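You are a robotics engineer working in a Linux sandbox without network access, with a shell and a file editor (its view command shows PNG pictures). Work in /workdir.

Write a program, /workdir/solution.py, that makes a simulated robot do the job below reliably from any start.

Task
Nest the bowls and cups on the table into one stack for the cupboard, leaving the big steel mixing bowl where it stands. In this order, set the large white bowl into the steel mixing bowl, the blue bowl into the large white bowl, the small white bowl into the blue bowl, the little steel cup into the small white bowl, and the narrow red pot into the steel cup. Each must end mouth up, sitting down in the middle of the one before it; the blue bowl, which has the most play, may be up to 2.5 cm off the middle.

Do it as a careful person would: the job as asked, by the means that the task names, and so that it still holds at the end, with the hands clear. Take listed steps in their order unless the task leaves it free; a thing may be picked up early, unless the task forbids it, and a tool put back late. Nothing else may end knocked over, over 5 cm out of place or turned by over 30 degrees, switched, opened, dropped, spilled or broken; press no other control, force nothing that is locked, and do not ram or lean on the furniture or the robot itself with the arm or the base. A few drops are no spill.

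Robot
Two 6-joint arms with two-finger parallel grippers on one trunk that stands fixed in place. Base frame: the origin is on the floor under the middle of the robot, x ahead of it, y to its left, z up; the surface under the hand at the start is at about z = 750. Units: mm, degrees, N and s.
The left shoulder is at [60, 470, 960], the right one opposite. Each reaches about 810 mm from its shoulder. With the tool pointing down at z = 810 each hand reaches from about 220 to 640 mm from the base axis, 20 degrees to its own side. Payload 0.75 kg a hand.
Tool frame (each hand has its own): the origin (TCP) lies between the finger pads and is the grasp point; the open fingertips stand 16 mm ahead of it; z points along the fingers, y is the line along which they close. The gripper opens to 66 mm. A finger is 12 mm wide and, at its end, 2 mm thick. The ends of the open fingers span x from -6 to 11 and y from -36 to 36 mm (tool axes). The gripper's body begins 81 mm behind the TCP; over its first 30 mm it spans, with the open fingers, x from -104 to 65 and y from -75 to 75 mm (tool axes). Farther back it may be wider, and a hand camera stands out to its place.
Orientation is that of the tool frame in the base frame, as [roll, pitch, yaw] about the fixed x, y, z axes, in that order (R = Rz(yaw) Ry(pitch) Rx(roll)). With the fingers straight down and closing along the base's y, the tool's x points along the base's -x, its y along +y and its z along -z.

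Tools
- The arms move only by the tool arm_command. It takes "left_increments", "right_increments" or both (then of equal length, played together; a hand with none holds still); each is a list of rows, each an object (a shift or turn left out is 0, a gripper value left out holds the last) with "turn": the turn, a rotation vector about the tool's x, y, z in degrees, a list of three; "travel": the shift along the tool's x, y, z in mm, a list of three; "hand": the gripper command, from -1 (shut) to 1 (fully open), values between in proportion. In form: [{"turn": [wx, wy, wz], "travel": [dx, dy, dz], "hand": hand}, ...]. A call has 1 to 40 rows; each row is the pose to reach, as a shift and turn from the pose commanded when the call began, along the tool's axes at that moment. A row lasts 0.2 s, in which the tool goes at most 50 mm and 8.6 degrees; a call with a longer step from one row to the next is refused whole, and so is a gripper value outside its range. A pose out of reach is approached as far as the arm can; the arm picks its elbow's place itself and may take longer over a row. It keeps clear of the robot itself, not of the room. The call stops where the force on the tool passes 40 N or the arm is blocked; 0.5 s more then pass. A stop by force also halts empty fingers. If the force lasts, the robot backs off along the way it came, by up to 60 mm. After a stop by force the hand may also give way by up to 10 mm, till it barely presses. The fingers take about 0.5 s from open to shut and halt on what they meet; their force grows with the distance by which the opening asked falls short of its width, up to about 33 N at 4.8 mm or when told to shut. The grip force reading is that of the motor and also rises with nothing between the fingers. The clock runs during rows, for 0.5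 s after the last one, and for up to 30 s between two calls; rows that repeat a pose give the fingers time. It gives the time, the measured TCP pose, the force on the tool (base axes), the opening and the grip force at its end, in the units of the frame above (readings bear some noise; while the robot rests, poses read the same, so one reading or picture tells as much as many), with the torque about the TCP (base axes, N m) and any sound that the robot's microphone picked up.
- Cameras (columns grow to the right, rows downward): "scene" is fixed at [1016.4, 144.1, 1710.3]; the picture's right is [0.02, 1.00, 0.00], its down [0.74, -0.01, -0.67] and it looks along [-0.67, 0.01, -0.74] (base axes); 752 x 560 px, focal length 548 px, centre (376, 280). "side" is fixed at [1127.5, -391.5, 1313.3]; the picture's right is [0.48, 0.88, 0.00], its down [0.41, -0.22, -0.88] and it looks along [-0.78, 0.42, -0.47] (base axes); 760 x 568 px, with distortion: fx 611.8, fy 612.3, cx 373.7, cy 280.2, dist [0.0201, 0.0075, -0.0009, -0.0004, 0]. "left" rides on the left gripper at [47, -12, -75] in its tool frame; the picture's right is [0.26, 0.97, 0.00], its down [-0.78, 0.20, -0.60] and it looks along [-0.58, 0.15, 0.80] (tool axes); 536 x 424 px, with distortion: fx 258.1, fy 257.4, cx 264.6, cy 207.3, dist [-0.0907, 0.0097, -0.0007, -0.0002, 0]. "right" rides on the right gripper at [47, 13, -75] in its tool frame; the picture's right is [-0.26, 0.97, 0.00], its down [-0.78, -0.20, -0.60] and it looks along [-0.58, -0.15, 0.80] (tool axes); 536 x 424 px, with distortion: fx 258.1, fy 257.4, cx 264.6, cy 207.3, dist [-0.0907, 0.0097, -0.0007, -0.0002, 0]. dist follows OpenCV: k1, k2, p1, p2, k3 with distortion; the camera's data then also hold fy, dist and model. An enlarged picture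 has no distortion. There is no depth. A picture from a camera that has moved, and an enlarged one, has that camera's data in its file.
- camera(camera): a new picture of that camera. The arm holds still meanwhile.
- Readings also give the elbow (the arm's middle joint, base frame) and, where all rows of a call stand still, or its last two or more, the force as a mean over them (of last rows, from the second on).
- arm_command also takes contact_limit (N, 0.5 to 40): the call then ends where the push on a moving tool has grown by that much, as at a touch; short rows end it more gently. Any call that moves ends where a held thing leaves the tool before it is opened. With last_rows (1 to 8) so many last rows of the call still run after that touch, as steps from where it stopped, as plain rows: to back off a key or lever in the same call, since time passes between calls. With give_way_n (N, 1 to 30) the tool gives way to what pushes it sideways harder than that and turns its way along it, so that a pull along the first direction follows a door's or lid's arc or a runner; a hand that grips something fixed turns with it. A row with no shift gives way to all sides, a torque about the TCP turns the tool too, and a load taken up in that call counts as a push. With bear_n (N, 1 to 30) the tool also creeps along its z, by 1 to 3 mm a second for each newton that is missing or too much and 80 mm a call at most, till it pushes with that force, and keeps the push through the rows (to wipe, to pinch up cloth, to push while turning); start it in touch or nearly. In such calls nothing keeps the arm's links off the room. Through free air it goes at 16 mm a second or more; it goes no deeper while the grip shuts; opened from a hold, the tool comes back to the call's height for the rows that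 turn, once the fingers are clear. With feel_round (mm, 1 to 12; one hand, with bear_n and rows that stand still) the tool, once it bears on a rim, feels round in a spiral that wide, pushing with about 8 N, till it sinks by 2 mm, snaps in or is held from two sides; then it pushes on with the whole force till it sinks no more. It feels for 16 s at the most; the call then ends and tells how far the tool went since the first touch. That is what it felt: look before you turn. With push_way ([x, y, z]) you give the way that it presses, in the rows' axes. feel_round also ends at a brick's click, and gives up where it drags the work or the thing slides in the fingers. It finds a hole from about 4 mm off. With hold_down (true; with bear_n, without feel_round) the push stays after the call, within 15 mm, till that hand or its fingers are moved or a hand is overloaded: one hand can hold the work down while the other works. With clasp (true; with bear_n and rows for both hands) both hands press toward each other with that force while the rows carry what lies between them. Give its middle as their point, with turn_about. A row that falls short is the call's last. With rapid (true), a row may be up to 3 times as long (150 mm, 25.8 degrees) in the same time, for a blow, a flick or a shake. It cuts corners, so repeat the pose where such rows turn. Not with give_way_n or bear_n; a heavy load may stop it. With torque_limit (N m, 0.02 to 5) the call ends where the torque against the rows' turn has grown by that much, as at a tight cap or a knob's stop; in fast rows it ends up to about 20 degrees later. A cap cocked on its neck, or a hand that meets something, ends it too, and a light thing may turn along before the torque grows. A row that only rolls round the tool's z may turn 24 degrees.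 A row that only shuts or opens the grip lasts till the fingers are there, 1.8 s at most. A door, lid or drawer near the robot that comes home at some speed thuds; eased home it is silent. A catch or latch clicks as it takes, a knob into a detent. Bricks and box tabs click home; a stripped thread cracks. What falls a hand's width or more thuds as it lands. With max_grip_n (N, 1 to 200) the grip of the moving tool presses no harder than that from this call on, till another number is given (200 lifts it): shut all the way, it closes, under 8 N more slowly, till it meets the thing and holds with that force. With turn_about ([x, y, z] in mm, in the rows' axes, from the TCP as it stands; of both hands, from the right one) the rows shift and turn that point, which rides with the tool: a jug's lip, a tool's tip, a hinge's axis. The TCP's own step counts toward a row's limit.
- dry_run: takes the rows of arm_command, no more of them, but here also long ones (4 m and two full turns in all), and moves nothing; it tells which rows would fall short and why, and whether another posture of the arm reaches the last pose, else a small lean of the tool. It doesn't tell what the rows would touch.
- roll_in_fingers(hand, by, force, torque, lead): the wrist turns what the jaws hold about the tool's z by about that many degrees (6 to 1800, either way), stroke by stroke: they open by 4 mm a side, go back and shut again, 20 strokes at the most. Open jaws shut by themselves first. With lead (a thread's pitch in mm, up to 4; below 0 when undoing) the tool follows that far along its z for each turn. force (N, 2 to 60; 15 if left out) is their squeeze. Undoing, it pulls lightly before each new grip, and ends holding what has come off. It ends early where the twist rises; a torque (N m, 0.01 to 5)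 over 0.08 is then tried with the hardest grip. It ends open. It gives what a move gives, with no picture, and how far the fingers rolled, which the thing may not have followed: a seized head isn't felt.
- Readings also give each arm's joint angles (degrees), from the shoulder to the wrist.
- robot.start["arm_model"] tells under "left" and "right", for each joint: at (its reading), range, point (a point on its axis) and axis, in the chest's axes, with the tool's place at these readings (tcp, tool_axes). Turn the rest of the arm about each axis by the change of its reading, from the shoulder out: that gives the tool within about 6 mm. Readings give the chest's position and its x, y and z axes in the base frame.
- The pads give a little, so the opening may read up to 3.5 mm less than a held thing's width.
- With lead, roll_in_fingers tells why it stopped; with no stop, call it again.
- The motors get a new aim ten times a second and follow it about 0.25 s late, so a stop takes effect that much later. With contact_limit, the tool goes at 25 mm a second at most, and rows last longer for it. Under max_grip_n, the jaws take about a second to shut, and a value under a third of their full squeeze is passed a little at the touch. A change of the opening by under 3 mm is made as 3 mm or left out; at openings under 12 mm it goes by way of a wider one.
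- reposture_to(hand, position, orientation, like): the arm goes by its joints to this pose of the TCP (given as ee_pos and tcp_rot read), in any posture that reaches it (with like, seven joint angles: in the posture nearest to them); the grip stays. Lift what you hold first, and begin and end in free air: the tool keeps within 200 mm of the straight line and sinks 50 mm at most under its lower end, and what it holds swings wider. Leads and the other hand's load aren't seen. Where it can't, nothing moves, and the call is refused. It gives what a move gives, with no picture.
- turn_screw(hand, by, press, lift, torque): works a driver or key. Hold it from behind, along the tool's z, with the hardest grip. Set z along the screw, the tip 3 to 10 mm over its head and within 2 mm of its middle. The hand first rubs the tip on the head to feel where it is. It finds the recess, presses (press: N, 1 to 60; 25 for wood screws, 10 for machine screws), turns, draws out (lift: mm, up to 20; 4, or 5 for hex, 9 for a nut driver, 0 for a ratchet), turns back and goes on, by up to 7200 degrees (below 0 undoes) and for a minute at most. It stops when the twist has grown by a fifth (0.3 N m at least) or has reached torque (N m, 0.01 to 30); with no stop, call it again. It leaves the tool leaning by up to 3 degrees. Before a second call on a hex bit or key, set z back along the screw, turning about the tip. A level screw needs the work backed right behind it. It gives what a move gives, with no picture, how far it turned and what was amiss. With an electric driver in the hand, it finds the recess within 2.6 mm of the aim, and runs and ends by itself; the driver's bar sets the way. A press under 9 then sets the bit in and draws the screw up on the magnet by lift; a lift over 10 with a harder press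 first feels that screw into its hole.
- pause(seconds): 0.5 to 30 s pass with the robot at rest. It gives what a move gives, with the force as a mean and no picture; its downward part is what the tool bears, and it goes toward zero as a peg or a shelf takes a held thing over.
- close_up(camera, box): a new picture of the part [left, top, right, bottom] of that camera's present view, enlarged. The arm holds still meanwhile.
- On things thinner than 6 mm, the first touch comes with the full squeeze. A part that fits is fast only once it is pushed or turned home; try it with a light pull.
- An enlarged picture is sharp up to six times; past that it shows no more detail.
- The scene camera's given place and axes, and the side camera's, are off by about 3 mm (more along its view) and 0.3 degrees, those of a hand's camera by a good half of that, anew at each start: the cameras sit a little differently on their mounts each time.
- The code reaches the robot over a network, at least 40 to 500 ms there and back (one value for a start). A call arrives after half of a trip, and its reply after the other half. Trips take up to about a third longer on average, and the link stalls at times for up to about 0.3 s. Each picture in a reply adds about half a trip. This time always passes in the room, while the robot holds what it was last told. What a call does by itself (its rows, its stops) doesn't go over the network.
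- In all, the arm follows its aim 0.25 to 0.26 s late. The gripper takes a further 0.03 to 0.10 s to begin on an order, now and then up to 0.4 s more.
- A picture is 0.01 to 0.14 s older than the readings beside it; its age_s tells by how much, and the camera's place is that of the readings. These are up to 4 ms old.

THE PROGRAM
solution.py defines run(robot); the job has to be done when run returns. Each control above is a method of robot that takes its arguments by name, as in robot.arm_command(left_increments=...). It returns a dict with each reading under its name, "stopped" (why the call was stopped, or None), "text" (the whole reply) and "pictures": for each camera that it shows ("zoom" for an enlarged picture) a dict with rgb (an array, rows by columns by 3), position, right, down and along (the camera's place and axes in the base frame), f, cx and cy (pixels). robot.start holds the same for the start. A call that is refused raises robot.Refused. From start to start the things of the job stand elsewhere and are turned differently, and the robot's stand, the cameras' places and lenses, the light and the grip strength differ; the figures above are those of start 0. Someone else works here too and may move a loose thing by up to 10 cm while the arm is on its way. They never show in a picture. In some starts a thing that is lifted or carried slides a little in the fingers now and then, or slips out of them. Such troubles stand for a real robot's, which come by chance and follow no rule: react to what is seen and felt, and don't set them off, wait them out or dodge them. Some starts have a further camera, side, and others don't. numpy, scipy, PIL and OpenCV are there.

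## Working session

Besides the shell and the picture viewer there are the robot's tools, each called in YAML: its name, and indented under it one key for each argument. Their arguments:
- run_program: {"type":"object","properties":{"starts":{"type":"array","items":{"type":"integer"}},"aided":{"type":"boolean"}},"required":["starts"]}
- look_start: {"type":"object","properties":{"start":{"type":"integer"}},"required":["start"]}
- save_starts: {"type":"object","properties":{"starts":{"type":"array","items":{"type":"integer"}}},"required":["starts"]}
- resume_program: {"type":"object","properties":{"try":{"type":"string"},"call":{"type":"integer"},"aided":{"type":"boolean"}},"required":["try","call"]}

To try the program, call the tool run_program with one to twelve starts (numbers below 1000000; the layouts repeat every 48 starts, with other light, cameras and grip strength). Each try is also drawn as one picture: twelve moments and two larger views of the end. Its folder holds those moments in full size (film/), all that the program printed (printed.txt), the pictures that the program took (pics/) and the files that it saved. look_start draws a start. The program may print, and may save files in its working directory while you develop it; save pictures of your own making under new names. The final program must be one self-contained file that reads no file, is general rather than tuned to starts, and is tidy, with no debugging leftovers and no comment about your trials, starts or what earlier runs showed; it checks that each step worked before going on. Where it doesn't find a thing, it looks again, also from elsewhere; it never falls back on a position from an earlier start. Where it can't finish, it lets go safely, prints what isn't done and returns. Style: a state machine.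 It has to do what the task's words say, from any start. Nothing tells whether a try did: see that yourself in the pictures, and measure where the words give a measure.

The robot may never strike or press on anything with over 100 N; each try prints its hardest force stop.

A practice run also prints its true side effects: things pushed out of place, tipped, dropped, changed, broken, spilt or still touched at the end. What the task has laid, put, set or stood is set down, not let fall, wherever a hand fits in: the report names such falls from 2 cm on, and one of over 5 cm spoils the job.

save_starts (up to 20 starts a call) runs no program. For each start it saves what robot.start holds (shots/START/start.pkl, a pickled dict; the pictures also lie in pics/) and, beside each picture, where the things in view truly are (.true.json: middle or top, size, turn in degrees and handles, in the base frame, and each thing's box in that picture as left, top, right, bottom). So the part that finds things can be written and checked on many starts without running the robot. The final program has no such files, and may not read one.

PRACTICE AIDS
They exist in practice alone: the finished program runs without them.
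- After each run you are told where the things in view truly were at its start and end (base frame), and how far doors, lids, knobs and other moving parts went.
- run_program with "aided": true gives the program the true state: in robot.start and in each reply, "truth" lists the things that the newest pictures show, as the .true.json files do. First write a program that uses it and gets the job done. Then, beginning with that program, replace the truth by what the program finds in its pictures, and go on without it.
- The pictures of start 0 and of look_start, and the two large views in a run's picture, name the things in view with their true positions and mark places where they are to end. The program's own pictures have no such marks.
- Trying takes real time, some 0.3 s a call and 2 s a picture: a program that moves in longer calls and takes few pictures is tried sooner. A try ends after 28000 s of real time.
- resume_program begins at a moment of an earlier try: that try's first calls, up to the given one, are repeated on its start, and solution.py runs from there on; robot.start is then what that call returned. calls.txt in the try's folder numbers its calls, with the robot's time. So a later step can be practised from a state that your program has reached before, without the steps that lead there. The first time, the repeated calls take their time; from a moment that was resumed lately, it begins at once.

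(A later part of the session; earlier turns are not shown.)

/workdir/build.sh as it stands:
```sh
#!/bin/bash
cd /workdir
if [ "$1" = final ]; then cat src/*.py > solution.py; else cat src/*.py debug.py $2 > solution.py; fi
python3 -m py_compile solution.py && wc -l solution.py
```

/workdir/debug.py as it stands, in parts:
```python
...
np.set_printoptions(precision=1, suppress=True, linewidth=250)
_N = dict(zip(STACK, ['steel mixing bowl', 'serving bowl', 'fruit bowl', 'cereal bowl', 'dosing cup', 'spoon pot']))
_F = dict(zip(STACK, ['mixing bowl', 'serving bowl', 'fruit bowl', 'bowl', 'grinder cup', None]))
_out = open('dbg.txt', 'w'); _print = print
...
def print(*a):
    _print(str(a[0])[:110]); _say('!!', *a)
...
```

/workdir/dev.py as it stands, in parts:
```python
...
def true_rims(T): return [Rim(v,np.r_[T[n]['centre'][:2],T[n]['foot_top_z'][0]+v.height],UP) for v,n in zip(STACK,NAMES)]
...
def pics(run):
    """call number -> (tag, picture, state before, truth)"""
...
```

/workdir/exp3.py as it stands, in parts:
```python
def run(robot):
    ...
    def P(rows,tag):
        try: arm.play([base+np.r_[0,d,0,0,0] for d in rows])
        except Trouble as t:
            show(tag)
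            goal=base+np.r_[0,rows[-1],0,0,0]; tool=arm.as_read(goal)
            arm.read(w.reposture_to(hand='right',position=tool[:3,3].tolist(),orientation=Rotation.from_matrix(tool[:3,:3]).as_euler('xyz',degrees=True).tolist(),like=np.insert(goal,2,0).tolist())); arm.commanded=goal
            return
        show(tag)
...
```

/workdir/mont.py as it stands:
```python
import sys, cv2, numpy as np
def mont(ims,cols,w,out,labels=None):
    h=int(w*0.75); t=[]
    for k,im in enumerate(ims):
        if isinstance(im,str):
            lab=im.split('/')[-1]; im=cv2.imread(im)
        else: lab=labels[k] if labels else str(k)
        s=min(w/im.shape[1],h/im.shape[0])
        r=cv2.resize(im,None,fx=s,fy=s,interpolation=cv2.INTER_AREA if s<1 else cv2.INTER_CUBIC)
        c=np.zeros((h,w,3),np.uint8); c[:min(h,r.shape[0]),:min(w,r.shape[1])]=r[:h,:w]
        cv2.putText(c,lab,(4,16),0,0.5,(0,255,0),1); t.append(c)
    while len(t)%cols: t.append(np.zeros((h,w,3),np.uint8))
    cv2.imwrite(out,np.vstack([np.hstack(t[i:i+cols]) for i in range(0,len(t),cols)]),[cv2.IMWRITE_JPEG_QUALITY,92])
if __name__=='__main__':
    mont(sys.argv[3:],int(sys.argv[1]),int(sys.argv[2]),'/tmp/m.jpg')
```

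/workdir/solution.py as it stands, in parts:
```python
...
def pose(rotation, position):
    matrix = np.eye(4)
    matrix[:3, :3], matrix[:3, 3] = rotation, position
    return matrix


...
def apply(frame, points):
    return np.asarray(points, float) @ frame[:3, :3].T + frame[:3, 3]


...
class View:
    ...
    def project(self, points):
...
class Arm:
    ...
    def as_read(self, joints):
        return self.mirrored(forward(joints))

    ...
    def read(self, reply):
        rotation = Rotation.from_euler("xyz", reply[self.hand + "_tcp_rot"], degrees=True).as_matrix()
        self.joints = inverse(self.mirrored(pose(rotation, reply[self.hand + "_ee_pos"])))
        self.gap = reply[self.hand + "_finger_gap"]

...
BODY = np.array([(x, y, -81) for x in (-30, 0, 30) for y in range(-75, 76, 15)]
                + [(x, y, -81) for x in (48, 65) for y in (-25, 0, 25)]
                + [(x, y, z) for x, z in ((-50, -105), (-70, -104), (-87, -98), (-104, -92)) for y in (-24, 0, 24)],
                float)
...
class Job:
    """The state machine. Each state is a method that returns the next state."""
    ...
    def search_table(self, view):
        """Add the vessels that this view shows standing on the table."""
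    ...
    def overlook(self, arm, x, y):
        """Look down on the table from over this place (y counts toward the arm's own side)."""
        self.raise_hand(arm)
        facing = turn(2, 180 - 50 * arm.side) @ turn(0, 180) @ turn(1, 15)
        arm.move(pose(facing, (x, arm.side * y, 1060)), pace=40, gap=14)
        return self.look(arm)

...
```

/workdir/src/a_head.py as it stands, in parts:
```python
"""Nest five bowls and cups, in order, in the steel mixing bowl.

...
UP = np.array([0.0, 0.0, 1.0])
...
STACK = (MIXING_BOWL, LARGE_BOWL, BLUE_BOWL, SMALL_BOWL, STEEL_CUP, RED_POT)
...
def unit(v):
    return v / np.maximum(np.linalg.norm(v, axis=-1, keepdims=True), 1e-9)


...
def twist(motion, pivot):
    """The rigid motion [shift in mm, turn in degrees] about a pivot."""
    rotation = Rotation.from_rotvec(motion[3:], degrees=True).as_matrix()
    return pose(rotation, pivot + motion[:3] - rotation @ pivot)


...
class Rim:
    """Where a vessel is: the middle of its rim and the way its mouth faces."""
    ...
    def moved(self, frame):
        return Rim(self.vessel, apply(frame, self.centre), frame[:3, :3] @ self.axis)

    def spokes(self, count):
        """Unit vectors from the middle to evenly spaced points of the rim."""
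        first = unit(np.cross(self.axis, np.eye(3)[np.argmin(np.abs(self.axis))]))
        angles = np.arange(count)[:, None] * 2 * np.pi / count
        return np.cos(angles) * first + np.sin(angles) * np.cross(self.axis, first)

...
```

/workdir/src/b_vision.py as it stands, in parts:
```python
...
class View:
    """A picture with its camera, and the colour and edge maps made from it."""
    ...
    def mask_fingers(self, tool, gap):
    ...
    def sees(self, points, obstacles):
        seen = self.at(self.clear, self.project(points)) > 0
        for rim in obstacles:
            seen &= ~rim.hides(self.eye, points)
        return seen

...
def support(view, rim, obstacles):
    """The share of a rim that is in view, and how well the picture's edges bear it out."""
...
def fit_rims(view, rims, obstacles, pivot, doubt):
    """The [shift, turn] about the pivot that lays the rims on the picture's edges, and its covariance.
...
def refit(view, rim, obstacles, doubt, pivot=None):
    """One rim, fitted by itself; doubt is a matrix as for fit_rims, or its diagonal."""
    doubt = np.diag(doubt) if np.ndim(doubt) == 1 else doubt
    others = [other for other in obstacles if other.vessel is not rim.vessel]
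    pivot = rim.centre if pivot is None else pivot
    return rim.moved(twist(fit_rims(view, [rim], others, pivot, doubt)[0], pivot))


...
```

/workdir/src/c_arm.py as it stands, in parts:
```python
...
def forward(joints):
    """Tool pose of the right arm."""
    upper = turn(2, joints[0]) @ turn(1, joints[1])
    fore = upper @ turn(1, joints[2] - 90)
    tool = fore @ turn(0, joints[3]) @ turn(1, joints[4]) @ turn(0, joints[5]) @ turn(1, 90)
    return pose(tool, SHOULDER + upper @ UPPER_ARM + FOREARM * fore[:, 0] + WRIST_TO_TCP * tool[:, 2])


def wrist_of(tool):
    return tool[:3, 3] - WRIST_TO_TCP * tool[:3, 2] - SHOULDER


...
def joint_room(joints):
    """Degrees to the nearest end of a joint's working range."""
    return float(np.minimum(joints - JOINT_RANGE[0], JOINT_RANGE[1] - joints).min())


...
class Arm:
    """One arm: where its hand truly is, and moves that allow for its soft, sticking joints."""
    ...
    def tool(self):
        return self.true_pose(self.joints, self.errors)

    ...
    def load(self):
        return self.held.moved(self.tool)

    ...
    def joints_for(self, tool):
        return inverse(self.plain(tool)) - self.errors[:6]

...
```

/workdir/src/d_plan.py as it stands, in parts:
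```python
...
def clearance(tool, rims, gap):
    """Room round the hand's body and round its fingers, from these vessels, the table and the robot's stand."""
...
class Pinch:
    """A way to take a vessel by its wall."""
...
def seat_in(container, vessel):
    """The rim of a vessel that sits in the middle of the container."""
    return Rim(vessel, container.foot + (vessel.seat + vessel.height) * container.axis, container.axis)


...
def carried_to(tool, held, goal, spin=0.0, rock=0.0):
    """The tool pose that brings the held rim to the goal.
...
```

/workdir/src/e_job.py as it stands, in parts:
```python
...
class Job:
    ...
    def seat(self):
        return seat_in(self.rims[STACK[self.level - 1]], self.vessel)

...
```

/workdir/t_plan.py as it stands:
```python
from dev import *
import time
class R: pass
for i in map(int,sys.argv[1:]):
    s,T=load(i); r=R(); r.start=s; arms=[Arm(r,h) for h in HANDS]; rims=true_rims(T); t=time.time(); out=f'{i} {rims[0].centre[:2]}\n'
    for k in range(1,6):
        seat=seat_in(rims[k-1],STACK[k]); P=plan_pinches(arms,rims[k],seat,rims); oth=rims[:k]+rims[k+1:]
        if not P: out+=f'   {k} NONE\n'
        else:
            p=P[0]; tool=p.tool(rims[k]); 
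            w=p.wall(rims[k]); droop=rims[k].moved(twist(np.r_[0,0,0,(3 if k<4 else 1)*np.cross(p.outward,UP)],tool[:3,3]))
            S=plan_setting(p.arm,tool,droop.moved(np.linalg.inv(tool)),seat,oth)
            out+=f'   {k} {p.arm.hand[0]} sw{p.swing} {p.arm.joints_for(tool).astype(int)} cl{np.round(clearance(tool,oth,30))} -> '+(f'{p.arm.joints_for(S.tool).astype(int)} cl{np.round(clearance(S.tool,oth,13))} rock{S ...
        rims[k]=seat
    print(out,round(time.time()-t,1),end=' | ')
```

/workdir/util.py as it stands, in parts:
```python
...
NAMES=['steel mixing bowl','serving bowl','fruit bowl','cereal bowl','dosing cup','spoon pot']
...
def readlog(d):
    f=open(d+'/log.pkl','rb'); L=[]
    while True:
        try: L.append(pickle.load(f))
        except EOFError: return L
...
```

```bash
cd /workdir && cat > t_depth.py <<'EOF'
from dev import *
F=['mixing bowl','serving bowl','fruit bowl','bowl','grinder cup',None]
for run in sys.argv[1:]:
    P=pics(run); print(run, P['start_scene']['position'])
    for n,v in P.items():
        if not isinstance(n,int) or v[4]!='zoom': continue
        tag,p,_,truth,c=v; T={(t['name'],'centre' in t):t for t in truth}
        rims=[]
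        for k,(ves,name) in enumerate(zip(STACK,NAMES)):
            t=T.get((name,True))
            if not t: continue
            f=T.get((F[k],False)); ax=unit(np.array(t['centre'])-f['top']) if f and t['tilt'] else UP
            rims.append(Rim(ves,t['centre']+ax*ves.height/2,ax))
        view=View(p); out=f'  {n} {tag[:5]}'
        m,_=fit_rims(view,rims[:3],[],view.eye,np.diag([4,4,4,.35,.35,.35])); 
        fixed=[r.moved(twist(m,view.eye)) for r in rims]
        for r0,r in list(zip(rims,fixed))[:4]:
            oth=[o for o in fixed if o is not r]
            g=refit(view,r,oth,[9,9,9,2,2,0]); sh,b=support(view,g,oth)
            if sh>0.3: out+=f' | {STACK.index(r.vessel)} {sh:.1f}/{b:.2f} depth err {np.linalg.norm(g.centre-view.eye)-np.linalg.norm(r0.centre-view.eye):5.1f}'
        print(out)
EOF
python3 t_depth.py runs/011_start2 runs/011_start5 runs/011_start1 runs/011_start26 runs/010_start9
```

```text
runs/011_start2 [ 616.1 -451.  1615.8]
  20 lift | 1 1.0/0.91 depth err  -0.7
  26 lower | 0 0.7/0.85 depth err  -1.3 | 1 1.0/0.90 depth err  -1.4
  29 lower | 0 1.0/0.77 depth err  -0.4 | 1 1.0/0.91 depth err  -0.5
  37 inspe | 1 1.0/1.00 depth err  -1.2
  57 lower | 0 1.0/0.83 depth err   0.1 | 1 1.0/0.69 depth err  -1.3 | 2 1.0/0.59 depth err  -0.2
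  65 inspe | 1 1.0/1.00 depth err  -1.0 | 2 1.0/0.99 depth err   1.3
runs/011_start5 [ 840.4  322.6 1616. ]
  21 lift | 1 1.0/0.89 depth err   2.1 | 3 0.4/0.34 depth err   3.1
  27 lower | 0 0.7/0.78 depth err   7.9 | 1 1.0/0.83 depth err   2.3 | 2 0.6/0.98 depth err   2.9
  31 lower | 0 1.0/0.80 depth err   3.0 | 1 1.0/0.82 depth err   2.1 | 2 0.4/0.99 depth err   2.5
  39 inspe | 1 1.0/1.00 depth err   1.1 | 2 0.4/0.99 depth err   1.2 | 4 0.5/1.00 depth err  -2.6
  59 lower | 0 1.0/0.72 depth err   2.8 | 1 1.0/0.87 depth err   1.3 | 2 1.0/0.85 depth err   9.6
  67 inspe | 1 1.0/1.00 depth err   1.2 | 2 1.0/1.00 depth err   3.6 | 4 0.5/1.00 depth err  -2.5
  93 inspe | 1 1.0/1.00 depth err   1.3 | 2 1.0/0.89 depth err   1.3 | 3 1.0/1.00 depth err  -0.7 | 4 0.5/1.00 depth err  -2.6
  135 inspe | 1 1.0/1.00 depth err   1.1 | 2 1.0/0.87 depth err   1.5 | 3 1.0/1.00 depth err   0.6 | 4 1.0/0.99 depth err  -5.9
  165 inspe | 1 1.0/1.00 depth err   1.2 | 2 1.0/0.94 depth err   1.3 | 3 1.0/1.00 depth err  -0.4 | 4 1.0/1.00 depth err  -9.4
runs/011_start1 [ 794.9 -283.4 1625.2]
  19 lift | 1 1.0/0.93 depth err  -1.4
  26 lower | 0 0.9/0.82 depth err   2.1 | 1 1.0/0.92 depth err  -1.4
  29 lower | 0 0.8/0.87 depth err   0.5 | 1 1.0/0.92 depth err  -0.5
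  32 lower | 0 1.0/0.77 depth err   0.8 | 1 1.0/0.92 depth err  -0.2
  40 inspe | 1 1.0/1.00 depth err  -1.4 | 4 0.9/0.91 depth err  -4.7
  59 lower | 0 1.0/0.71 depth err   3.4 | 1 1.0/0.80 depth err  -0.3 | 2 1.0/0.78 depth err   0.9
  74 lower | 0 1.0/0.79 depth err   0.8 | 1 1.0/0.79 depth err  -0.8 | 2 1.0/0.78 depth err   1.6
  89 lower | 0 1.0/0.71 depth err   3.1 | 1 1.0/0.79 depth err  -0.9 | 2 1.0/0.77 depth err   1.2
  97 inspe | 1 1.0/1.00 depth err  -1.2 | 2 1.0/0.99 depth err   0.5 | 4 0.8/0.91 depth err  -3.5
  125 inspe | 1 1.0/1.00 depth err  -1.2 | 2 1.0/0.92 depth err  -0.1 | 3 1.0/1.00 depth err  -3.4 | 4 0.8/0.93 depth err  -3.3
  153 inspe | 1 1.0/1.00 depth err  -1.2 | 2 1.0/1.00 depth err  -0.7 | 3 1.0/1.00 depth err  -1.8 | 4 1.0/0.91 depth err  -6.3
  179 inspe | 1 1.0/1.00 depth err  -1.1 | 2 1.0/1.00 depth err  -1.0 | 3 1.0/1.00 depth err  -2.9 | 4 0.8/0.99 depth err -13.8
runs/011_start26 [ 996.7  467.9 1475.5]
  20 lift | 1 1.0/0.90 depth err  -2.4
  26 lower | 0 0.7/0.88 depth err  -4.7 | 1 1.0/0.89 depth err  -4.1 | 2 0.4/1.00 depth err  -4.1
  29 lower | 0 0.7/0.86 depth err  -4.8 | 1 1.0/0.88 depth err  -3.6 | 2 0.4/1.00 depth err  -1.7
  33 lower | 0 1.0/0.78 depth err  -2.4 | 1 1.0/0.89 depth err  -3.3 | 2 0.5/1.00 depth err  -2.6
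  36 lower | 0 1.0/0.79 depth err  -2.0 | 1 1.0/0.89 depth err  -3.8 | 2 0.5/1.00 depth err  -2.8
  44 inspe | 1 1.0/1.00 depth err  -3.5 | 2 0.5/1.00 depth err  -2.7 | 4 1.0/0.65 depth err  -4.7
runs/010_start9 [ 888.4  286.8 1553.2]
  36 inspe | 1 1.0/1.00 depth err   1.9 | 2 0.4/1.00 depth err   3.6 | 4 0.5/1.00 depth err   0.6
  65 inspe | 1 1.0/1.00 depth err   1.7 | 2 1.0/0.99 depth err   4.7 | 4 0.5/1.00 depth err   1.1
  97 inspe | 1 1.0/1.00 depth err   1.8 | 2 1.0/0.79 depth err   3.0 | 3 1.0/1.00 depth err   1.3 | 4 0.5/1.00 depth err   0.8
  125 inspe | 1 1.0/1.00 depth err   1.8 | 2 1.0/0.91 depth err   3.0 | 3 1.0/1.00 depth err   1.8 | 4 1.0/0.99 depth err  -5.2
  152 inspe | 1 1.0/1.00 depth err   1.7 | 2 1.0/0.98 depth err   2.6 | 3 1.0/0.98 depth err   1.4 | 4 0.8/0.92 depth err -14.8
```

```bash
cd /workdir && python3 - <<'EOF'
from dev import *
for i in range(48):
    s,T=load(i); print(i,' '.join(str(np.round(T[n]['centre'][:2]).astype(int)) for n in NAMES), [ (k,np.round(v['centre'][:2]).astype(int).tolist()) for k,v in T.items() if k not in NAMES and v['centre'][0]<820])
EOF
python3 t_plan.py 26; tail -22 runs/011_start26/dbg.txt | cut -c1-200
```

```text
0 [480 -50] [520 210] [ 500 -300] [262 144] [ 268 -131] [ 280 -368] []
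1 [480  50] [520 310] [ 500 -200] [262 263] [285  51] [236 -63] []
2 [480  50] [520 310] [ 500 -200] [253 284] [281 -36] [ 251 -270] []
3 [530   0] [570 260] [ 550 -250] [297 240] [292  23] [ 294 -284] []
4 [480 -50] [520 210] [ 500 -300] [300 160] [271 -40] [ 256 -148] []
5 [530   0] [570 260] [ 550 -250] [306 229] [288   9] [ 280 -336] []
6 [480   0] [520 260] [ 500 -250] [259 323] [250 -91] [ 252 -344] []
7 [480   0] [520 260] [ 500 -250] [267 233] [266  39] [ 253 -156] []
8 [480  50] [520 310] [ 500 -200] [264 273] [262  78] [ 236 -234] []
9 [480   0] [520 260] [ 500 -250] [253 183] [239  39] [ 245 -330] []
10 [530   0] [570 260] [ 550 -250] [301 215] [303 -39] [ 329 -210] []
11 [480   0] [520 260] [ 500 -250] [253 252] [234  10] [ 274 -206] []
12 [530   0] [570 260] [ 550 -250] [350 210] [ 305 -179] [ 316 -306] []
13 [480 -50] [520 210] [ 500 -300] [260 133] [269 -81] [ 246 -270] []
14 [480   0] [520 260] [ 500 -250] [300 210] [261  55] [ 280 -256] []
15 [480  50] [520 310] [ 500 -200] [300 260] [251 102] [279 -45] []
16 [480 -50] [520 210] [ 500 -300] [245 120] [277 -14] [ 238 -293] []
17 [480 -50] [520 210] [ 500 -300] [254 166] [277  -5] [ 265 -237] []
18 [480   0] [520 260] [ 500 -250] [258 151] [243 -12] [ 254 -147] []
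19 [480  50] [520 310] [ 500 -200] [300 260] [254  26] [ 276 -225] []
20 [480   0] [520 260] [ 500 -250] [260 223] [265 -10] [ 237 -316] []
21 [480   0] [520 260] [ 500 -250] [256 255] [270 -40] [ 251 -191] []
22 [480   0] [520 260] [ 500 -250] [300 210] [253   1] [ 259 -214] []
23 [480   0] [520 260] [ 500 -250] [258 118] [ 267 -183] [ 280 -316] []
24 [480   0] [520 260] [ 500 -250] [261 157] [239 -82] [ 265 -341] []
25 [530   0] [570 260] [ 550 -250] [304 197] [314  55] [ 308 -320] []
26 [580   0] [620 260] [ 600 -250] [400 210] [398  -4] [ 331 -252] []
27 [480 -50] [520 210] [ 500 -300] [300 160] [262 -18] [ 240 -244] []
28 [530 -50] [570 210] [ 550 -300] [302 101] [307 -27] [ 288 -210] []
29 [480   0] [520 260] [ 500 -250] [267 250] [250  -4] [ 244 -180] []
30 [480  50] [520 310] [ 500 -200] [300 260] [266  54] [ 254 -122] []
31 [480 -50] [520 210] [ 500 -300] [300 160] [294 -43] [ 252 -210] []
32 [480  50] [520 310] [ 500 -200] [256 159] [271 -70] [ 232 -188] []
33 [480   0] [520 260] [ 500 -250] [300 210] [ 260 -106] [ 257 -211] []
34 [480   0] [520 260] [ 500 -250] [300 210] [278  29] [ 270 -263] []
35 [480  50] [520 310] [ 500 -200] [256 232] [257  76] [ 259 -127] []
36 [530   0] [570 260] [ 550 -250] [312 254] [290  57] [ 333 -289] []
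37 [480  50] [520 310] [ 500 -200] [300 260] [251 105] [ 233 -243] []
38 [480   0] [520 260] [ 500 -250] [259 240] [237 -70] [ 255 -308] []
39 [480  50] [520 310] [ 500 -200] [255 323] [266  61] [ 228 -110] []
40 [530  50] [570 310] [ 550 -200] [350 260] [325  76] [ 296 -156] []
41 [430   0] [470 260] [ 450 -250] [243 228] [215 -43] [ 211 -314] []
42 [480 -50] [520 210] [ 500 -300] [257 262] [ 265 -146] [ 276 -356] []
43 [480  50] [520 310] [ 500 -200] [254 267] [284  51] [ 248 -208] []
44 [480   0] [520 260] [ 500 -250] [262 203] [241  37] [ 251 -334] []
45 [530   0] [570 260] [ 550 -250] [301 163] [307 -84] [ 327 -259] []
46 [480 -50] [520 210] [ 500 -300] [300 160] [292  28] [ 271 -313] []
47 [480  50] [520 310] [ 500 -200] [300 260] [270  76] [ 254 -250] []
26 [580.   0.]
   1 l sw18 [  12   31   88    0   38 -145] cl[ 90. 147.] -> [ 44  53  43 -16  70 -97] cl[51.  6.] rock6.0 c17
   2 r sw30 [ 24  32  98 -40  26 -89] cl[ 55. 125.] -> [  42   60   34  -15   58 -146] cl[12.  9.] rock15 c71
   3 l sw24 [ 52  37  84 -14  80   0] cl[32. 96.] -> [  43   56   41  -15   60 -116] cl[24. -0.] rock4.5 c104
   4 r sw30 [  53   35   90  -21   26 -138] cl[46. 33.] -> [  41   59   34  -10   56 -151] cl[19. 12.] rock0.0 c34
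   5 r sw36 [43 35 89  0 91  3] cl[ 78. 166.] -> [  42   53   44  -11   47 -155] cl[25.  9.] rock0.0 c11
 6.3 |  held [10.1 95.5 16.3] [18.5 15.8] gap 4.0 mid [590.4 1.9 816.6] ax [3.9 -3.6] err [3.4 5.9 -0.4] T.tilt 6 [4. -5.]
 40 go l [525. 79. 910.] [46. 46. 49. -17. 70. -92.] miss [-0. 0.4 -4.1 0.3 0.3 -0. ] F 11
 41 go l [526. 79. 946.] [46. 43. 49. -17. 71. -92.] miss [0.5 0.4 1.1 -0.1 -0. -0. ] F 28
 42 go l [291. 562. 1084.] [-20. -26. 110. -0. 90. -90.] miss [-0.1 -1.2 2.3 0.3 -0.6 -0.1] F 13
== inspect blue bowl call 42 t=76.9
 STACK steel mix 1.0/0.96 mid [583.6 5.8 812.4] ax [0. 0.] err [3.6 5.8 0.4] T.tilt 0 [580.0, 0.0, 812.0]
 STACK large whi 1.0/1.00 mid [587.7 5.3 812. ] ax [0.2 -0.1] err [4.7 6.3 -0. ] T.tilt 0 [583.0, -1.0, 812.0]
== choose blue bowl call 44 t=76.9
!! choose: no hand can bring the blue bowl to the stack
== recover blue bowl call 44 t=76.9
== survey blue bowl call 45 t=80.9
== choose blue bowl call 46 t=80.9
!! choose: no hand can bring the blue bowl to the stack
== recover blue bowl call 46 t=80.9
== survey blue bowl call 47 t=83.5
== choose blue bowl call 48 t=83.5
!! choose: no hand can bring the blue bowl to the stack
== recover blue bowl call 48 t=83.5
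== survey blue bowl call 49 t=86.4
== choose blue bowl call 50 t=86.4
!! choose: no hand can bring the blue bowl to the stack
== give_up blue bowl call 50 t=86.4
```

```bash
cd /workdir && cat > t_reach.py <<'EOF'
from dev import *
class R: pass
s,T=load(26); r=R(); r.start=s; arm=Arm(r,'right'); rims=true_rims(T)
st=[rims[0]]
for k in range(1,6): st.append(seat_in(st[-1],STACK[k]))
for k,bites,rocks in ((2,(24,),(12,15,18,21,24,27)),(3,(21,),(3,6,9,12,15)),(4,(22,26),(0,)),(5,(17,20),(0,1.5,3)),(1,(36,),(4.5,6,7.5,9))):
  for bite in bites:
    v=replace(STACK[k],bite=bite); seat=replace(st[k],vessel=v); print(v.name,bite)
    for rock in rocks:
        out=f'  rock {rock:4}'
        for swing in range(0,49,6):
            p=Pinch(arm,seat.spokes(1)[0],swing); tool=p.tool(seat)
            held=seat.moved(twist(np.r_[0,0,0,(3 if k<4 else 0.5)*np.cross(p.outward,UP)],tool[:3,3])).moved(np.linalg.inv(tool))
            c=[carried_to(tool,held,seat,spin,rock) for spin in range(-180,180,6)]
            c=[t for t in c if joint_room(arm.joints_for(t))>0] or c[:1]
            b=max(c,key=lambda t:arm.joints_for(t)[2]); cl=clearance(b,st[:k],13)
            out+=f' |{swing}: e{arm.joints_for(b)[2]:.0f} b{cl[0]:.0f} f{cl[1]:.0f}'
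        print(out)
EOF
python3 t_reach.py
```

```text
blue bowl 24
  rock   12 |0: e11 b45 f14 |6: e11 b42 f12 |12: e11 b37 f9 |18: e11 b25 f5 |24: e25 b14 f2 |30: e41 b-34 f-1 |36: e51 b-59 f-5 |42: e59 b-63 f-8 |48: e64 b-64 f-10
  rock   15 |0: e11 b53 f22 |6: e11 b49 f20 |12: e11 b41 f17 |18: e11 b28 f14 |24: e11 b16 f10 |30: e35 b8 f6 |36: e48 b-56 f3 |42: e56 b-60 f-2 |48: e63 b-62 f-6
  rock   18 |0: e11 b61 f31 |6: e11 b57 f29 |12: e11 b44 f26 |18: e11 b31 f22 |24: e11 b18 f18 |30: e30 b8 f14 |36: e45 b-53 f10 |42: e55 b-57 f5 |48: e62 b-59 f1
  rock   21 |0: e11 b70 f39 |6: e11 b60 f37 |12: e11 b47 f34 |18: e11 b33 f30 |24: e11 b20 f26 |30: e24 b9 f21 |36: e43 b-43 f17 |42: e53 b-54 f12 |48: e61 b-57 f6
  rock   24 |0: e11 b72 f46 |6: e11 b62 f44 |12: e11 b48 f42 |18: e11 b35 f38 |24: e11 b21 f34 |30: e11 b10 f29 |36: e41 b-38 f24 |42: e52 b-51 f19 |48: e61 b-54 f12
  rock   27 |0: e11 b67 f52 |6: e11 b62 f51 |12: e11 b50 f50 |18: e11 b36 f46 |24: e11 b23 f41 |30: e11 b11 f36 |36: e40 b-38 f31 |42: e52 b-48 f26 |48: e60 b-52 f18
small white bowl 21
  rock    3 |0: e11 b34 f2 |6: e11 b31 f-0 |12: e27 b27 f-1 |18: e37 b23 f-7 |24: e45 b16 f-9 |30: e52 b-61 f-12 |36: e59 b-64 f-15 |42: e64 b-92 f-16 |48: e68 b-90 f-17
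  rock    6 |0: e11 b41 f6 |6: e11 b38 f5 |12: e11 b33 f4 |18: e23 b28 f2 |24: e38 b18 f-2 |30: e47 b-36 f-5 |36: e55 b-61 f-8 |42: e61 b-64 f-11 |48: e66 b-88 f-13
  rock    9 |0: e11 b48 f12 |6: e11 b45 f11 |12: e11 b41 f10 |18: e11 b32 f9 |24: e28 b20 f6 |30: e42 b11 f2 |36: e52 b-58 f-1 |42: e59 b-61 f-6 |48: e65 b-86 f-8
  rock   12 |0: e11 b55 f18 |6: e11 b52 f17 |12: e11 b47 f16 |18: e11 b35 f15 |24: e11 b22 f14 |30: e36 b12 f9 |36: e48 b-55 f6 |42: e57 b-58 f2 |48: e63 b-85 f-4
  rock   15 |0: e11 b63 f23 |6: e11 b60 f23 |12: e11 b50 f22 |18: e11 b37 f21 |24: e11 b24 f20 |30: e30 b13 f17 |36: e45 b-30 f13 |42: e55 b-55 f8 |48: e62 b-58 f3
steel cup 22
  rock    0 |0: e11 b62 f16 |6: e11 b59 f15 |12: e11 b54 f14 |18: e11 b41 f13 |24: e11 b29 f12 |30: e34 b16 f11 |36: e46 b-29 f10 |42: e55 b-53 f9 |48: e61 b-89 f6
steel cup 26
  rock    0 |0: e11 b58 f12 |6: e11 b55 f12 |12: e11 b50 f11 |18: e11 b37 f10 |24: e11 b25 f9 |30: e33 b12 f8 |36: e45 b-50 f7 |42: e54 b-52 f6 |48: e60 b-87 f4
red pot 17
  rock    0 |0: e11 b84 f12 |6: e11 b80 f11 |12: e11 b73 f10 |18: e11 b60 f9 |24: e11 b47 f8 |30: e27 b33 f7 |36: e44 b21 f7 |42: e53 b11 f6 |48: e61 b-111 f-8
  rock  1.5 |0: e11 b89 f13 |6: e11 b85 f12 |12: e11 b75 f11 |18: e11 b61 f10 |24: e11 b48 f8 |30: e23 b34 f7 |36: e42 b21 f6 |42: e53 b12 f5 |48: e60 b-110 f4
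  rock    3 |0: e11 b93 f14 |6: e11 b89 f13 |12: e11 b76 f12 |18: e11 b63 f10 |24: e11 b49 f9 |30: e11 b35 f8 |36: e40 b22 f6 |42: e52 b12 f5 |48: e59 b-110 f3
red pot 20
  rock    0 |0: e11 b82 f10 |6: e11 b78 f9 |12: e11 b69 f8 |18: e11 b57 f7 |24: e11 b44 f7 |30: e26 b30 f6 |36: e43 b17 f-8 |42: e53 b-26 f-8 |48: e60 b-109 f-12
  rock  1.5 |0: e11 b86 f10 |6: e11 b82 f9 |12: e11 b72 f8 |18: e11 b58 f7 |24: e11 b45 f6 |30: e22 b31 f5 |36: e42 b18 f4 |42: e52 b9 f-6 |48: e60 b-109 f-6
  rock    3 |0: e11 b90 f11 |6: e11 b86 f10 |12: e11 b73 f9 |18: e11 b59 f8 |24: e11 b46 f6 |30: e11 b32 f5 |36: e40 b19 f4 |42: e51 b9 f2 |48: e59 b-108 f2
large white bowl 36
  rock  4.5 |0: e42 b57 f2 |6: e43 b55 f2 |12: e46 b50 f1 |18: e50 b45 f-1 |24: e55 b34 f-2 |30: e60 b24 f-8 |36: e65 b-53 f-13 |42: e69 b-55 f-15 |48: e72 b-58 f-18
  rock    6 |0: e35 b61 f7 |6: e37 b58 f6 |12: e41 b54 f5 |18: e46 b47 f4 |24: e52 b35 f3 |30: e57 b25 f-0 |36: e63 b-50 f-7 |42: e67 b-52 f-10 |48: e71 b-55 f-14
  rock  7.5 |0: e25 b65 f12 |6: e28 b62 f11 |12: e34 b58 f10 |18: e41 b49 f9 |24: e48 b37 f7 |30: e55 b25 f5 |36: e60 b-48 f0 |42: e65 b-49 f-5 |48: e69 b-53 f-10
  rock    9 |0: e11 b69 f16 |6: e11 b66 f16 |12: e24 b62 f15 |18: e35 b51 f14 |24: e44 b38 f12 |30: e52 b26 f10 |36: e58 b17 f6 |42: e64 b-47 f1 |48: e68 b-51 f-6
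```

```bash
cd /workdir && cat > exp3.py <<'EOF'

def run(robot):
    job=Job(robot); job.search_table(job.scene); arm=job.arms[1]
    job.overlook(arm,340,210)
    eye=job.scene.eye
    for i,cam in enumerate(job.fixed_cameras):
        v0=View(robot.start['pictures'][cam]); eye=v0.eye
        p=np.array([480,-200,1000.]); y=unit(eye-(p+[0,-90,30])); z=unit(np.array([0.2,1,-0.3])); z=unit(z-(z@y)*y)
        for sgn in (1,-1):
            T=pose(np.column_stack([np.cross(sgn*y,z),sgn*y,z]),p)
            print(arm.joints_for(T).round())
            tool=arm.as_read(arm.joints_for(T))
            try: arm.read(robot.reposture_to(hand='right',position=tool[:3,3].tolist(),orientation=Rotation.from_matrix(tool[:3,:3]).as_euler('xyz',degrees=True).tolist()))
            except robot.Refused as e: print(e); continue
            c=v0.project(apply(arm.tool,(-15,0,-85)))
            pic=robot.close_up(camera=cam,box=[int(c[0]-110),int(c[1]-100),int(c[0]+110),int(c[1]+100)])['pictures']['zoom']
            v=View(pic); im=np.ascontiguousarray(pic['rgb'][:,:,::-1])
            for x in range(-100,81,20):
                for zz in range(-160,21,20):
                    u=v.project(apply(arm.tool,(x,0,zz))); cv2.circle(im,tuple(u.astype(int)),2 if x and zz else 3,(0,255,0) if x and zz else (255,255,0),-1)
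            for b in BODY[BODY[:,1]==0]: cv2.circle(im,tuple(v.project(apply(arm.tool,b)).astype(int)),3,(0,0,255),-1)
            cv2.imwrite(f'h{i}{sgn+1}.jpg',im)
EOF
cat src/*.py exp3.py > solution.py
```

```text
(no output)
```

run_program:
  starts: [0]
  aided: true

```text
start 0: the program crashed; ended at 12 s after 5 calls; force stops 0; side effects: none; picture: runs/014_start0/film.png
truly, at the start (base frame, mm): serving bowl middle [520.0, 210.0, 808.0], turned -90.0 degrees; mixing bowl top [480.0, -50.0, 754.0], turned -90.0 degrees; fruit bowl middle [500.0, -300.0, 786.0], turned -90.0 degrees; serving bowl top [520.0, 210.0, 761.0], turned -90.0 degrees; cereal bowl middle [262.0, 144.0, 785.0], turned -94.0 degrees; fruit bowl top [500.0, -300.0, 761.0], turned -90.0 degrees; dosing cup middle [268.0, -131.0, 788.0], turned 14.0 degrees; bowl top [262.0, 144.0, 761.0], turned -94.0 degrees; spoon pot middle [280.0, -368.0, 793.0], turned -77.0 degrees; grinder cup top [268.0, -131.0, 754.0], turned 14.0 degrees; steel mixing bowl middle [480.0, -50.0, 812.0], turned -90.0 degrees
truly, at the end (base frame, mm): serving bowl middle [520.0, 210.0, 808.0], turned -90.0 degrees; mixing bowl top [480.0, -50.0, 754.0], turned -90.0 degrees; fruit bowl middle [500.0, -300.0, 786.0], turned -90.0 degrees; serving bowl top [520.0, 210.0, 761.0], turned -90.0 degrees; cereal bowl middle [262.0, 144.0, 785.0], turned -94.0 degrees; fruit bowl top [500.0, -300.0, 761.0], turned -90.0 degrees; dosing cup middle [268.0, -131.0, 788.0], turned 14.0 degrees; bowl top [262.0, 144.0, 761.0], turned -94.0 degrees; spoon pot middle [280.0, -368.0, 793.0], turned -77.0 degrees; grinder cup top [268.0, -131.0, 754.0], turned 14.0 degrees; steel mixing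 bowl middle [480.0, -50.0, 812.0], turned -90.0 degrees; lid middle [850.0, -140.0, 893.0], turned -90.0 degrees; hot sauce bottle middle [850.0, -140.0, 824.0], turned -90.0 degrees; pepper shaker middle [840.0, -85.0, 785.0], turned -90.0 degrees; salt shaker middle [840.0, -40.0, 785.0], turned -90.0 degrees
[14. 19. 94. 61. 67. 20.]
Traceback (most recent call last):
  File "solution.py", line 1195, in run
    pic=robot.close_up(camera=cam,box=[int(c[0]-110),int(c[1]-100),int(c[0]+110),int(c[1]+100)])['pictures']['zoom']
        ~~~~~~~~~~~~~~^^^^^^^^^^^^^^^^^^^^^^^^^^^^^^^^^^^^^^^^^^^^^^^^^^^^^^^^^^^^^^^^^^^^^^^^^^
Refused: -11 is not a number from 0 to 752
```

```bash
cd /workdir && ./build.sh; ls runs/014_start0; python3 mont.py 2 800 runs/014_start0/h*.jpg
```

```text
1276 solution.py
calls.txt
film
film.png
pics
printed.txt
solution.py[ WARN:0@0.012] global loadsave.cpp:275 findDecoder imread_('runs/014_start0/h*.jpg'): can't open/read file: check file path/integrity
Traceback (most recent call last):
  File "/workdir/mont.py", line 15, in <module>
    mont(sys.argv[3:],int(sys.argv[1]),int(sys.argv[2]),'/tmp/m.jpg')
    ~~~~^^^^^^^^^^^^^^^^^^^^^^^^^^^^^^^^^^^^^^^^^^^^^^^^^^^^^^^^^^^^^
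  File "/workdir/mont.py", line 8, in mont
    s=min(w/im.shape[1],h/im.shape[0])
            ^^^^^^^^
AttributeError: 'NoneType' object has no attribute 'shape'
```

View /tmp/m.jpg

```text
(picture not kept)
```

```bash
cd /workdir && sed -i 's/box=\[int(c\[0\]-110),int(c\[1\]-100),int(c\[0\]+110),int(c\[1\]+100)\]/box=np.clip([c-100,c+100],0,v0.size).astype(int).ravel().tolist()/; s/480,-200,1000/520,-130,1000/' exp3.py && cat src/*.py exp3.py > solution.py
```

```text
(no output)
```

run_program:
  starts: [0]
  aided: true

```text
start 0: the program ran to its end; ended at 25 s after 11 calls; force stops 0; side effects: none; picture: runs/015_start0/film.png
truly, at the start (base frame, mm): serving bowl middle [520.0, 210.0, 808.0], turned -90.0 degrees; mixing bowl top [480.0, -50.0, 754.0], turned -90.0 degrees; fruit bowl middle [500.0, -300.0, 786.0], turned -90.0 degrees; serving bowl top [520.0, 210.0, 761.0], turned -90.0 degrees; cereal bowl middle [262.0, 144.0, 785.0], turned -94.0 degrees; fruit bowl top [500.0, -300.0, 761.0], turned -90.0 degrees; dosing cup middle [268.0, -131.0, 788.0], turned 14.0 degrees; bowl top [262.0, 144.0, 761.0], turned -94.0 degrees; spoon pot middle [280.0, -368.0, 793.0], turned -77.0 degrees; grinder cup top [268.0, -131.0, 754.0], turned 14.0 degrees; steel mixing bowl middle [480.0, -50.0, 812.0], turned -90.0 degrees
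truly, at the end (base frame, mm): serving bowl middle [520.0, 210.0, 808.0], turned -90.0 degrees; mixing bowl top [480.0, -50.0, 754.0], turned -90.0 degrees; fruit bowl middle [500.0, -300.0, 786.0], turned -90.0 degrees; serving bowl top [520.0, 210.0, 761.0], turned -90.0 degrees; cereal bowl middle [262.0, 144.0, 785.0], turned -94.0 degrees; fruit bowl top [500.0, -300.0, 761.0], turned -90.0 degrees; dosing cup middle [268.0, -131.0, 788.0], turned 14.0 degrees; bowl top [262.0, 144.0, 761.0], turned -94.0 degrees; spoon pot middle [280.0, -368.0, 793.0], turned -77.0 degrees; grinder cup top [268.0, -131.0, 754.0], turned 14.0 degrees; steel mixing bowl middle [480.0, -50.0, 812.0], turned -90.0 degrees; lid middle [850.0, -140.0, 893.0], turned -90.0 degrees; hot sauce bottle middle [850.0, -140.0, 824.0], turned -90.0 degrees; pepper shaker middle [840.0, -85.0, 785.0], turned -90.0 degrees; salt shaker middle [840.0, -40.0, 785.0], turned -90.0 degrees; succulent middle [860.0, 80.0, 802.0], turned -90.0 degrees
[20. 29. 80. 64. 61. 25.]
[  21.   29.   80.   64.   61. -155.]
[ 22.  24. 101. 105.  48.  29.]
[  22.   23.  101.  105.   48. -151.]
```

```bash
cd /workdir && ./build.sh; ls runs/015_start0; rm /tmp/m.jpg; python3 mont.py 2 700 runs/015_start0/h*.jpg
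```

```text
1276 solution.py
calls.txt
film
film.png
h00.jpg
h02.jpg
h10.jpg
h12.jpg
pics
printed.txt
solution.py
```

View /tmp/m.jpg

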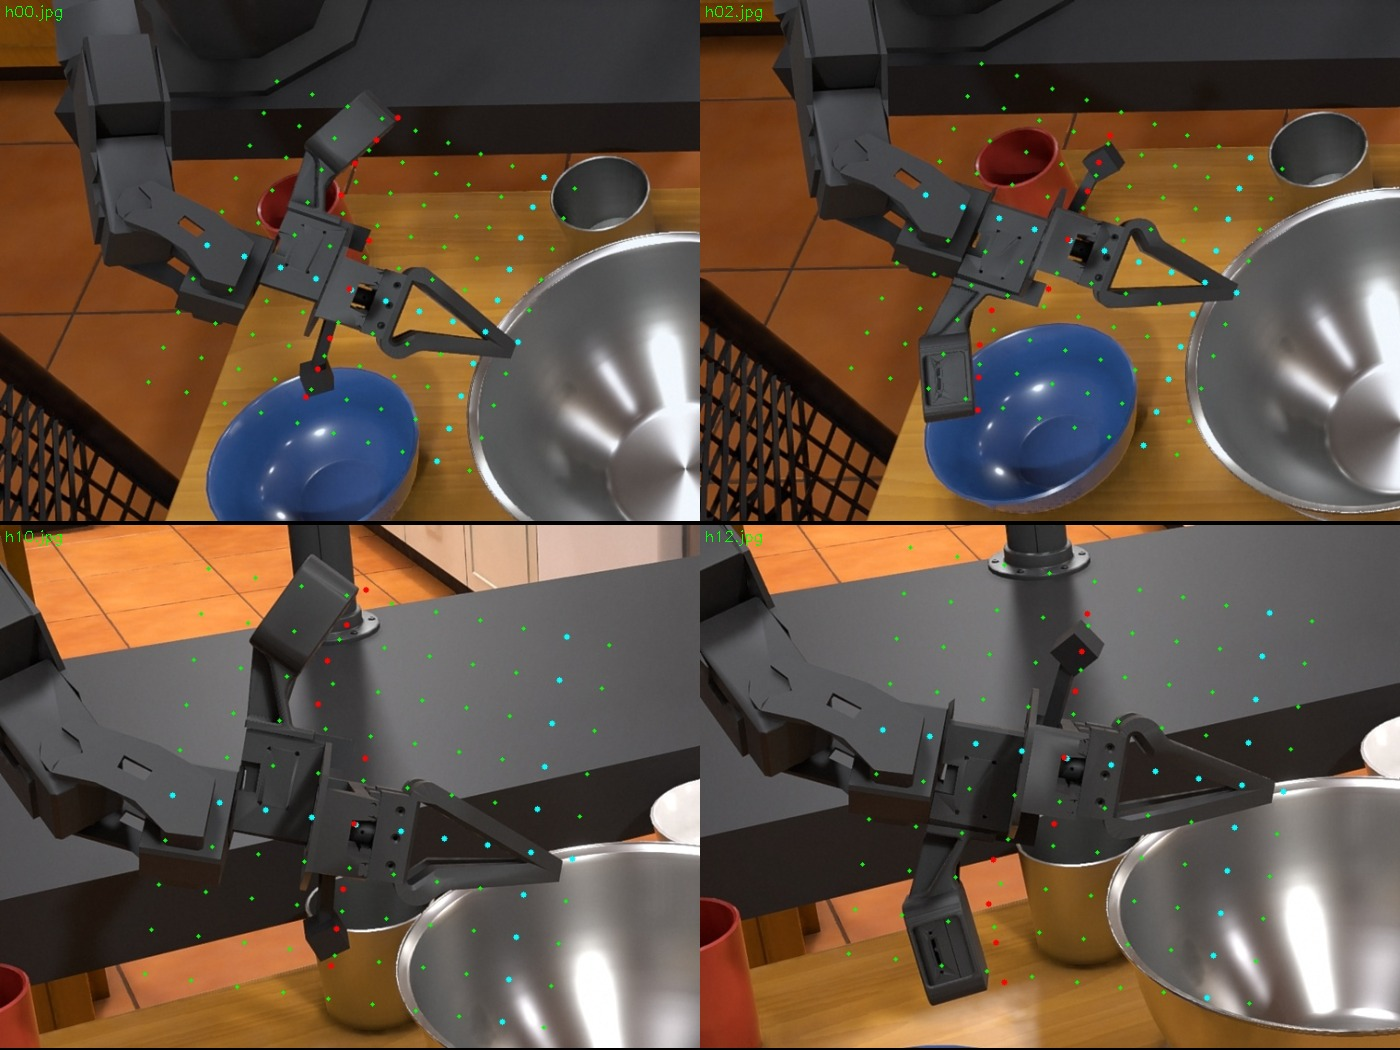

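```bash
cd /workdir
cat > t_settle.py <<'EOF'
from dev import *
F=['mixing bowl','serving bowl','fruit bowl','bowl','grinder cup',None]
rows=[]
for run in sys.argv[1:]:
    T={}; pend=None; st=None
    for n,tag,k,o in readlog(run):
        if n=='state': st=k; continue
        fresh={(t['name'],'centre' in t):t for t in o.get('truth',[])}; T.update(fresh)
        if tag=='release' and n=='camera' and st['held']:
            i=st['held'][0]; t=fresh.get((NAMES[i],True)); f=fresh.get((F[i],False))
            if t: pend=(i,np.array(t['centre']),t['tilt'],np.degrees(unit(np.array(t['centre'])-f['top'])[:2]).round() if f else None,np.array(T[NAMES[i-1],True]['centre']))
        if tag=='inspect' and n=='close_up' and pend:
            i,c,tilt,ax,below=pend; e=np.array(T[NAMES[i],True]['centre']); b=np.array(T[NAMES[i-1],True]['centre'])
            rows.append((i,f"{i} {run[5:]} held off {(c-below)[:2]} tilt {tilt} {ax} moved {e-c} below moved {(b-below)[:2]} final off {(e-b)[:2]} tilt {T[NAMES[i],True]['tilt']}")); pend=None
for r in sorted(rows): print(r[1])
EOF
python3 t_settle.py runs/010_start* runs/011_start*
```

```text
1 010_start1 held off [10. -4.] tilt 6 [ 2. -6.] moved [-3.  2. -4.] below moved [-2.  1.] final off [ 9. -3.] tilt 0
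1 010_start2 held off [ 5. -2.] tilt 7 [ 5. -5.] moved [-5.  1. -5.] below moved [0. 0.] final off [ 0. -1.] tilt 0
1 010_start9 held off [ 4. -7.] tilt 6 [ 4. -4.] moved [-3.  2. -4.] below moved [0. 0.] final off [ 1. -5.] tilt 0
1 011_start1 held off [ 6. -6.] tilt 5 [ 4. -4.] moved [-3. -1. -4.] below moved [0. 0.] final off [ 3. -7.] tilt 0
1 011_start2 held off [ 4. -7.] tilt 6 [ 4. -2.] moved [-5.  1. -7.] below moved [-1.  1.] final off [ 0. -7.] tilt 0
1 011_start26 held off [ 7. -4.] tilt 6 [ 4. -5.] moved [-4.  3. -5.] below moved [0. 0.] final off [ 3. -1.] tilt 0
1 011_start5 held off [ 4. -6.] tilt 5 [ 4. -4.] moved [-2.  2. -4.] below moved [0. 0.] final off [ 2. -4.] tilt 0
2 010_start9 held off [4. 2.] tilt 9 [5. 7.] moved [-2.  0. -5.] below moved [0. 0.] final off [2. 2.] tilt 0
2 011_start1 held off [7. 8.] tilt 8 [5. 7.] moved [ -1.  -2. -10.] below moved [0. 0.] final off [6. 6.] tilt 0
2 011_start2 held off [6. 6.] tilt 11 [5. 9.] moved [-2.  1. -5.] below moved [1. 0.] final off [3. 7.] tilt 0
2 011_start5 held off [4. 8.] tilt 13 [ 2. 14.] moved [ 2. -3. -6.] below moved [0. 0.] final off [6. 5.] tilt 0
3 010_start9 held off [1. 1.] tilt 3 [0. 2.] moved [-1. -2. -1.] below moved [-1.  0.] final off [ 1. -1.] tilt 0
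3 011_start1 held off [ 1. -1.] tilt 4 [ 5. -2.] moved [-2.  2. -1.] below moved [0. 1.] final off [-1.  0.] tilt 0
3 011_start5 held off [ 2. -2.] tilt 3 [ 2. -2.] moved [-1.  0. -1.] below moved [0. 0.] final off [ 1. -2.] tilt 0
4 010_start9 held off [0. 0.] tilt 1 [-2.  0.] moved [0. 0. 0.] below moved [0. 0.] final off [0. 0.] tilt 1
4 011_start1 held off [-1.  0.] tilt 2 [-2.  2.] moved [1. 0. 0.] below moved [0. 0.] final off [0. 0.] tilt 2
4 011_start5 held off [0. 0.] tilt 1 [0. 0.] moved [0. 0. 0.] below moved [0. 0.] final off [0. 0.] tilt 1
5 010_start9 held off [1. 0.] tilt 2 None moved [1. 0. 0.] below moved [0. 0.] final off [2. 0.] tilt 3
5 011_start1 held off [0. 1.] tilt 3 None moved [1. 1. 0.] below moved [0. 0.] final off [1. 2.] tilt 5
5 011_start5 held off [0. 1.] tilt 2 None moved [0. 0. 0.] below moved [0. 0.] final off [0. 1.] tilt 2
```

```bash
cd /workdir && python3 - <<'EOF'
from dev import *
import pickle
R=pickle.load(open('/tmp/lag.pkl','rb'))
for a in range(6):
    for way in (1,-1):
        S=[r for r in R if r['d'][a]*way>1.5 and r['tag'] not in('release',) and (a not in (1,2) or r['j'][2]>68 or (r['d'][1]*r['d'][2]>0))]
        lag=np.array([r['lag'][a] for r in S]); tq=np.array([r['tq'][a] for r in S]); rr=np.array([np.hypot(*wrist_of(forward(r['j']))[:2]) for r in S])
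        X=np.array([1+0*tq,tq]+([rr/1000] if a==1 else [])+([np.abs(tq)] if a>2 else [])).T
        c=np.linalg.lstsq(X,lag,rcond=None)[0]; e=X@c-lag; k=np.abs(e)<2*e.std(); c=np.linalg.lstsq(X[k],lag[k],rcond=None)[0]
        print(a,way,len(S),c,'sd',round(np.std((X@c-lag)[k]),2),'tq range',tq.min().round(2),tq.max().round(2))
EOF
```

```text
0 1 46 [-0.16  0.  ] sd 0.11 tq range -0.0 -0.0
0 -1 36 [0.21 0.  ] sd 0.15 tq range -0.0 -0.0
1 1 107 [-0.38  0.17  1.43] sd 0.16 tq range 0.0 4.06
1 -1 48 [0.11 0.33 5.28] sd 0.19 tq range 0.0 3.66
2 1 84 [-0.08  0.14] sd 0.24 tq range 0.0 2.67
2 -1 49 [0.8  0.14] sd 0.17 tq range 0.0 2.67
3 1 33 [-0.05  0.98  0.04] sd 0.16 tq range -0.34 0.28
3 -1 49 [0.19 1.01 0.42] sd 0.23 tq range -0.16 0.29
4 1 64 [-0.25  1.19 -0.51] sd 0.23 tq range -0.16 0.95
4 -1 130 [0.17 0.22 0.22] sd 0.2 tq range 0.0 0.91
5 1 45 [-0.33  5.57  3.74] sd 0.31 tq range -0.21 0.02
5 -1 76 [ 0.18  1.58 -3.09] sd 0.31 tq range -0.18 0.02
```

```bash
cd /workdir && python3 - <<'EOF'
from dev import *
class R: pass
s,T=load(2); r=R(); r.start=s; arm=Arm(r,'right'); rims=true_rims(T)
L=[[44,15,72,0,108,-7],[60,5,95,0,80,-90],[15,-5,100,0,90,-90],[30,25,60,0,70,-90],[50,10,85,0,90,-160]]
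for x in range(800,160,-50):
    line=f'{x} '
    for j in L:
        arm.joints=np.array(j,float); v=View.__new__(View); v=View(s['pictures']['right']); v.frame=arm.tool@arm.camera_mount; v.mask_fingers(arm.tool,14)
        P=np.array([(x,y,825.) for y in range(450,-451,-50)])
        line+=''.join('#' if a else '.' for a in v.sees(P,[]))+'   '
    print(line)
print([forward(np.array(j,float))[:3,3].round() for j in L])
EOF
```

```text
800 ...................   ...................   ...........#.......   ......#######......   ...................   
750 .....##...........#   ...................   ............#......   .......######......   ...................   
700 ...#..##.........##   ...................   .............##....   .........####......   ...................   
650 ..#.....#........##   ...................   .............###...   ..........####.....   ...................   
600 ##.......#......###   ...................   ..............####.   ........#..###.....   ...................   
550 #...............###   ...................   ..............#####   ...........###.....   ...................   
500 #..............####   ...................   ..............#####   ...........####....   ...................   
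450 ##.............####   .........#.........   ...............####   ............###....   ...................   
400 ##............#####   .....######........   ................###   ............##.....   ...............####   
350 ###..........######   ...#########.......   ..............#####   ............#......   ............#######   
300 ..##........#####..   ......#######......   ######..........###   ...................   ........###########   
250 ..........######...   .........#####.....   ##..............###   ...................   ........#######....   
200 .........#####.....   ............###....   ...............####   ...................   ........######.....   
[array([ 336., -204., 1057.]), array([ 251., -140., 1002.]), array([ 364., -388., 1039.]), array([ 549., -188., 1052.]), array([ 312., -169., 1020.])]
```

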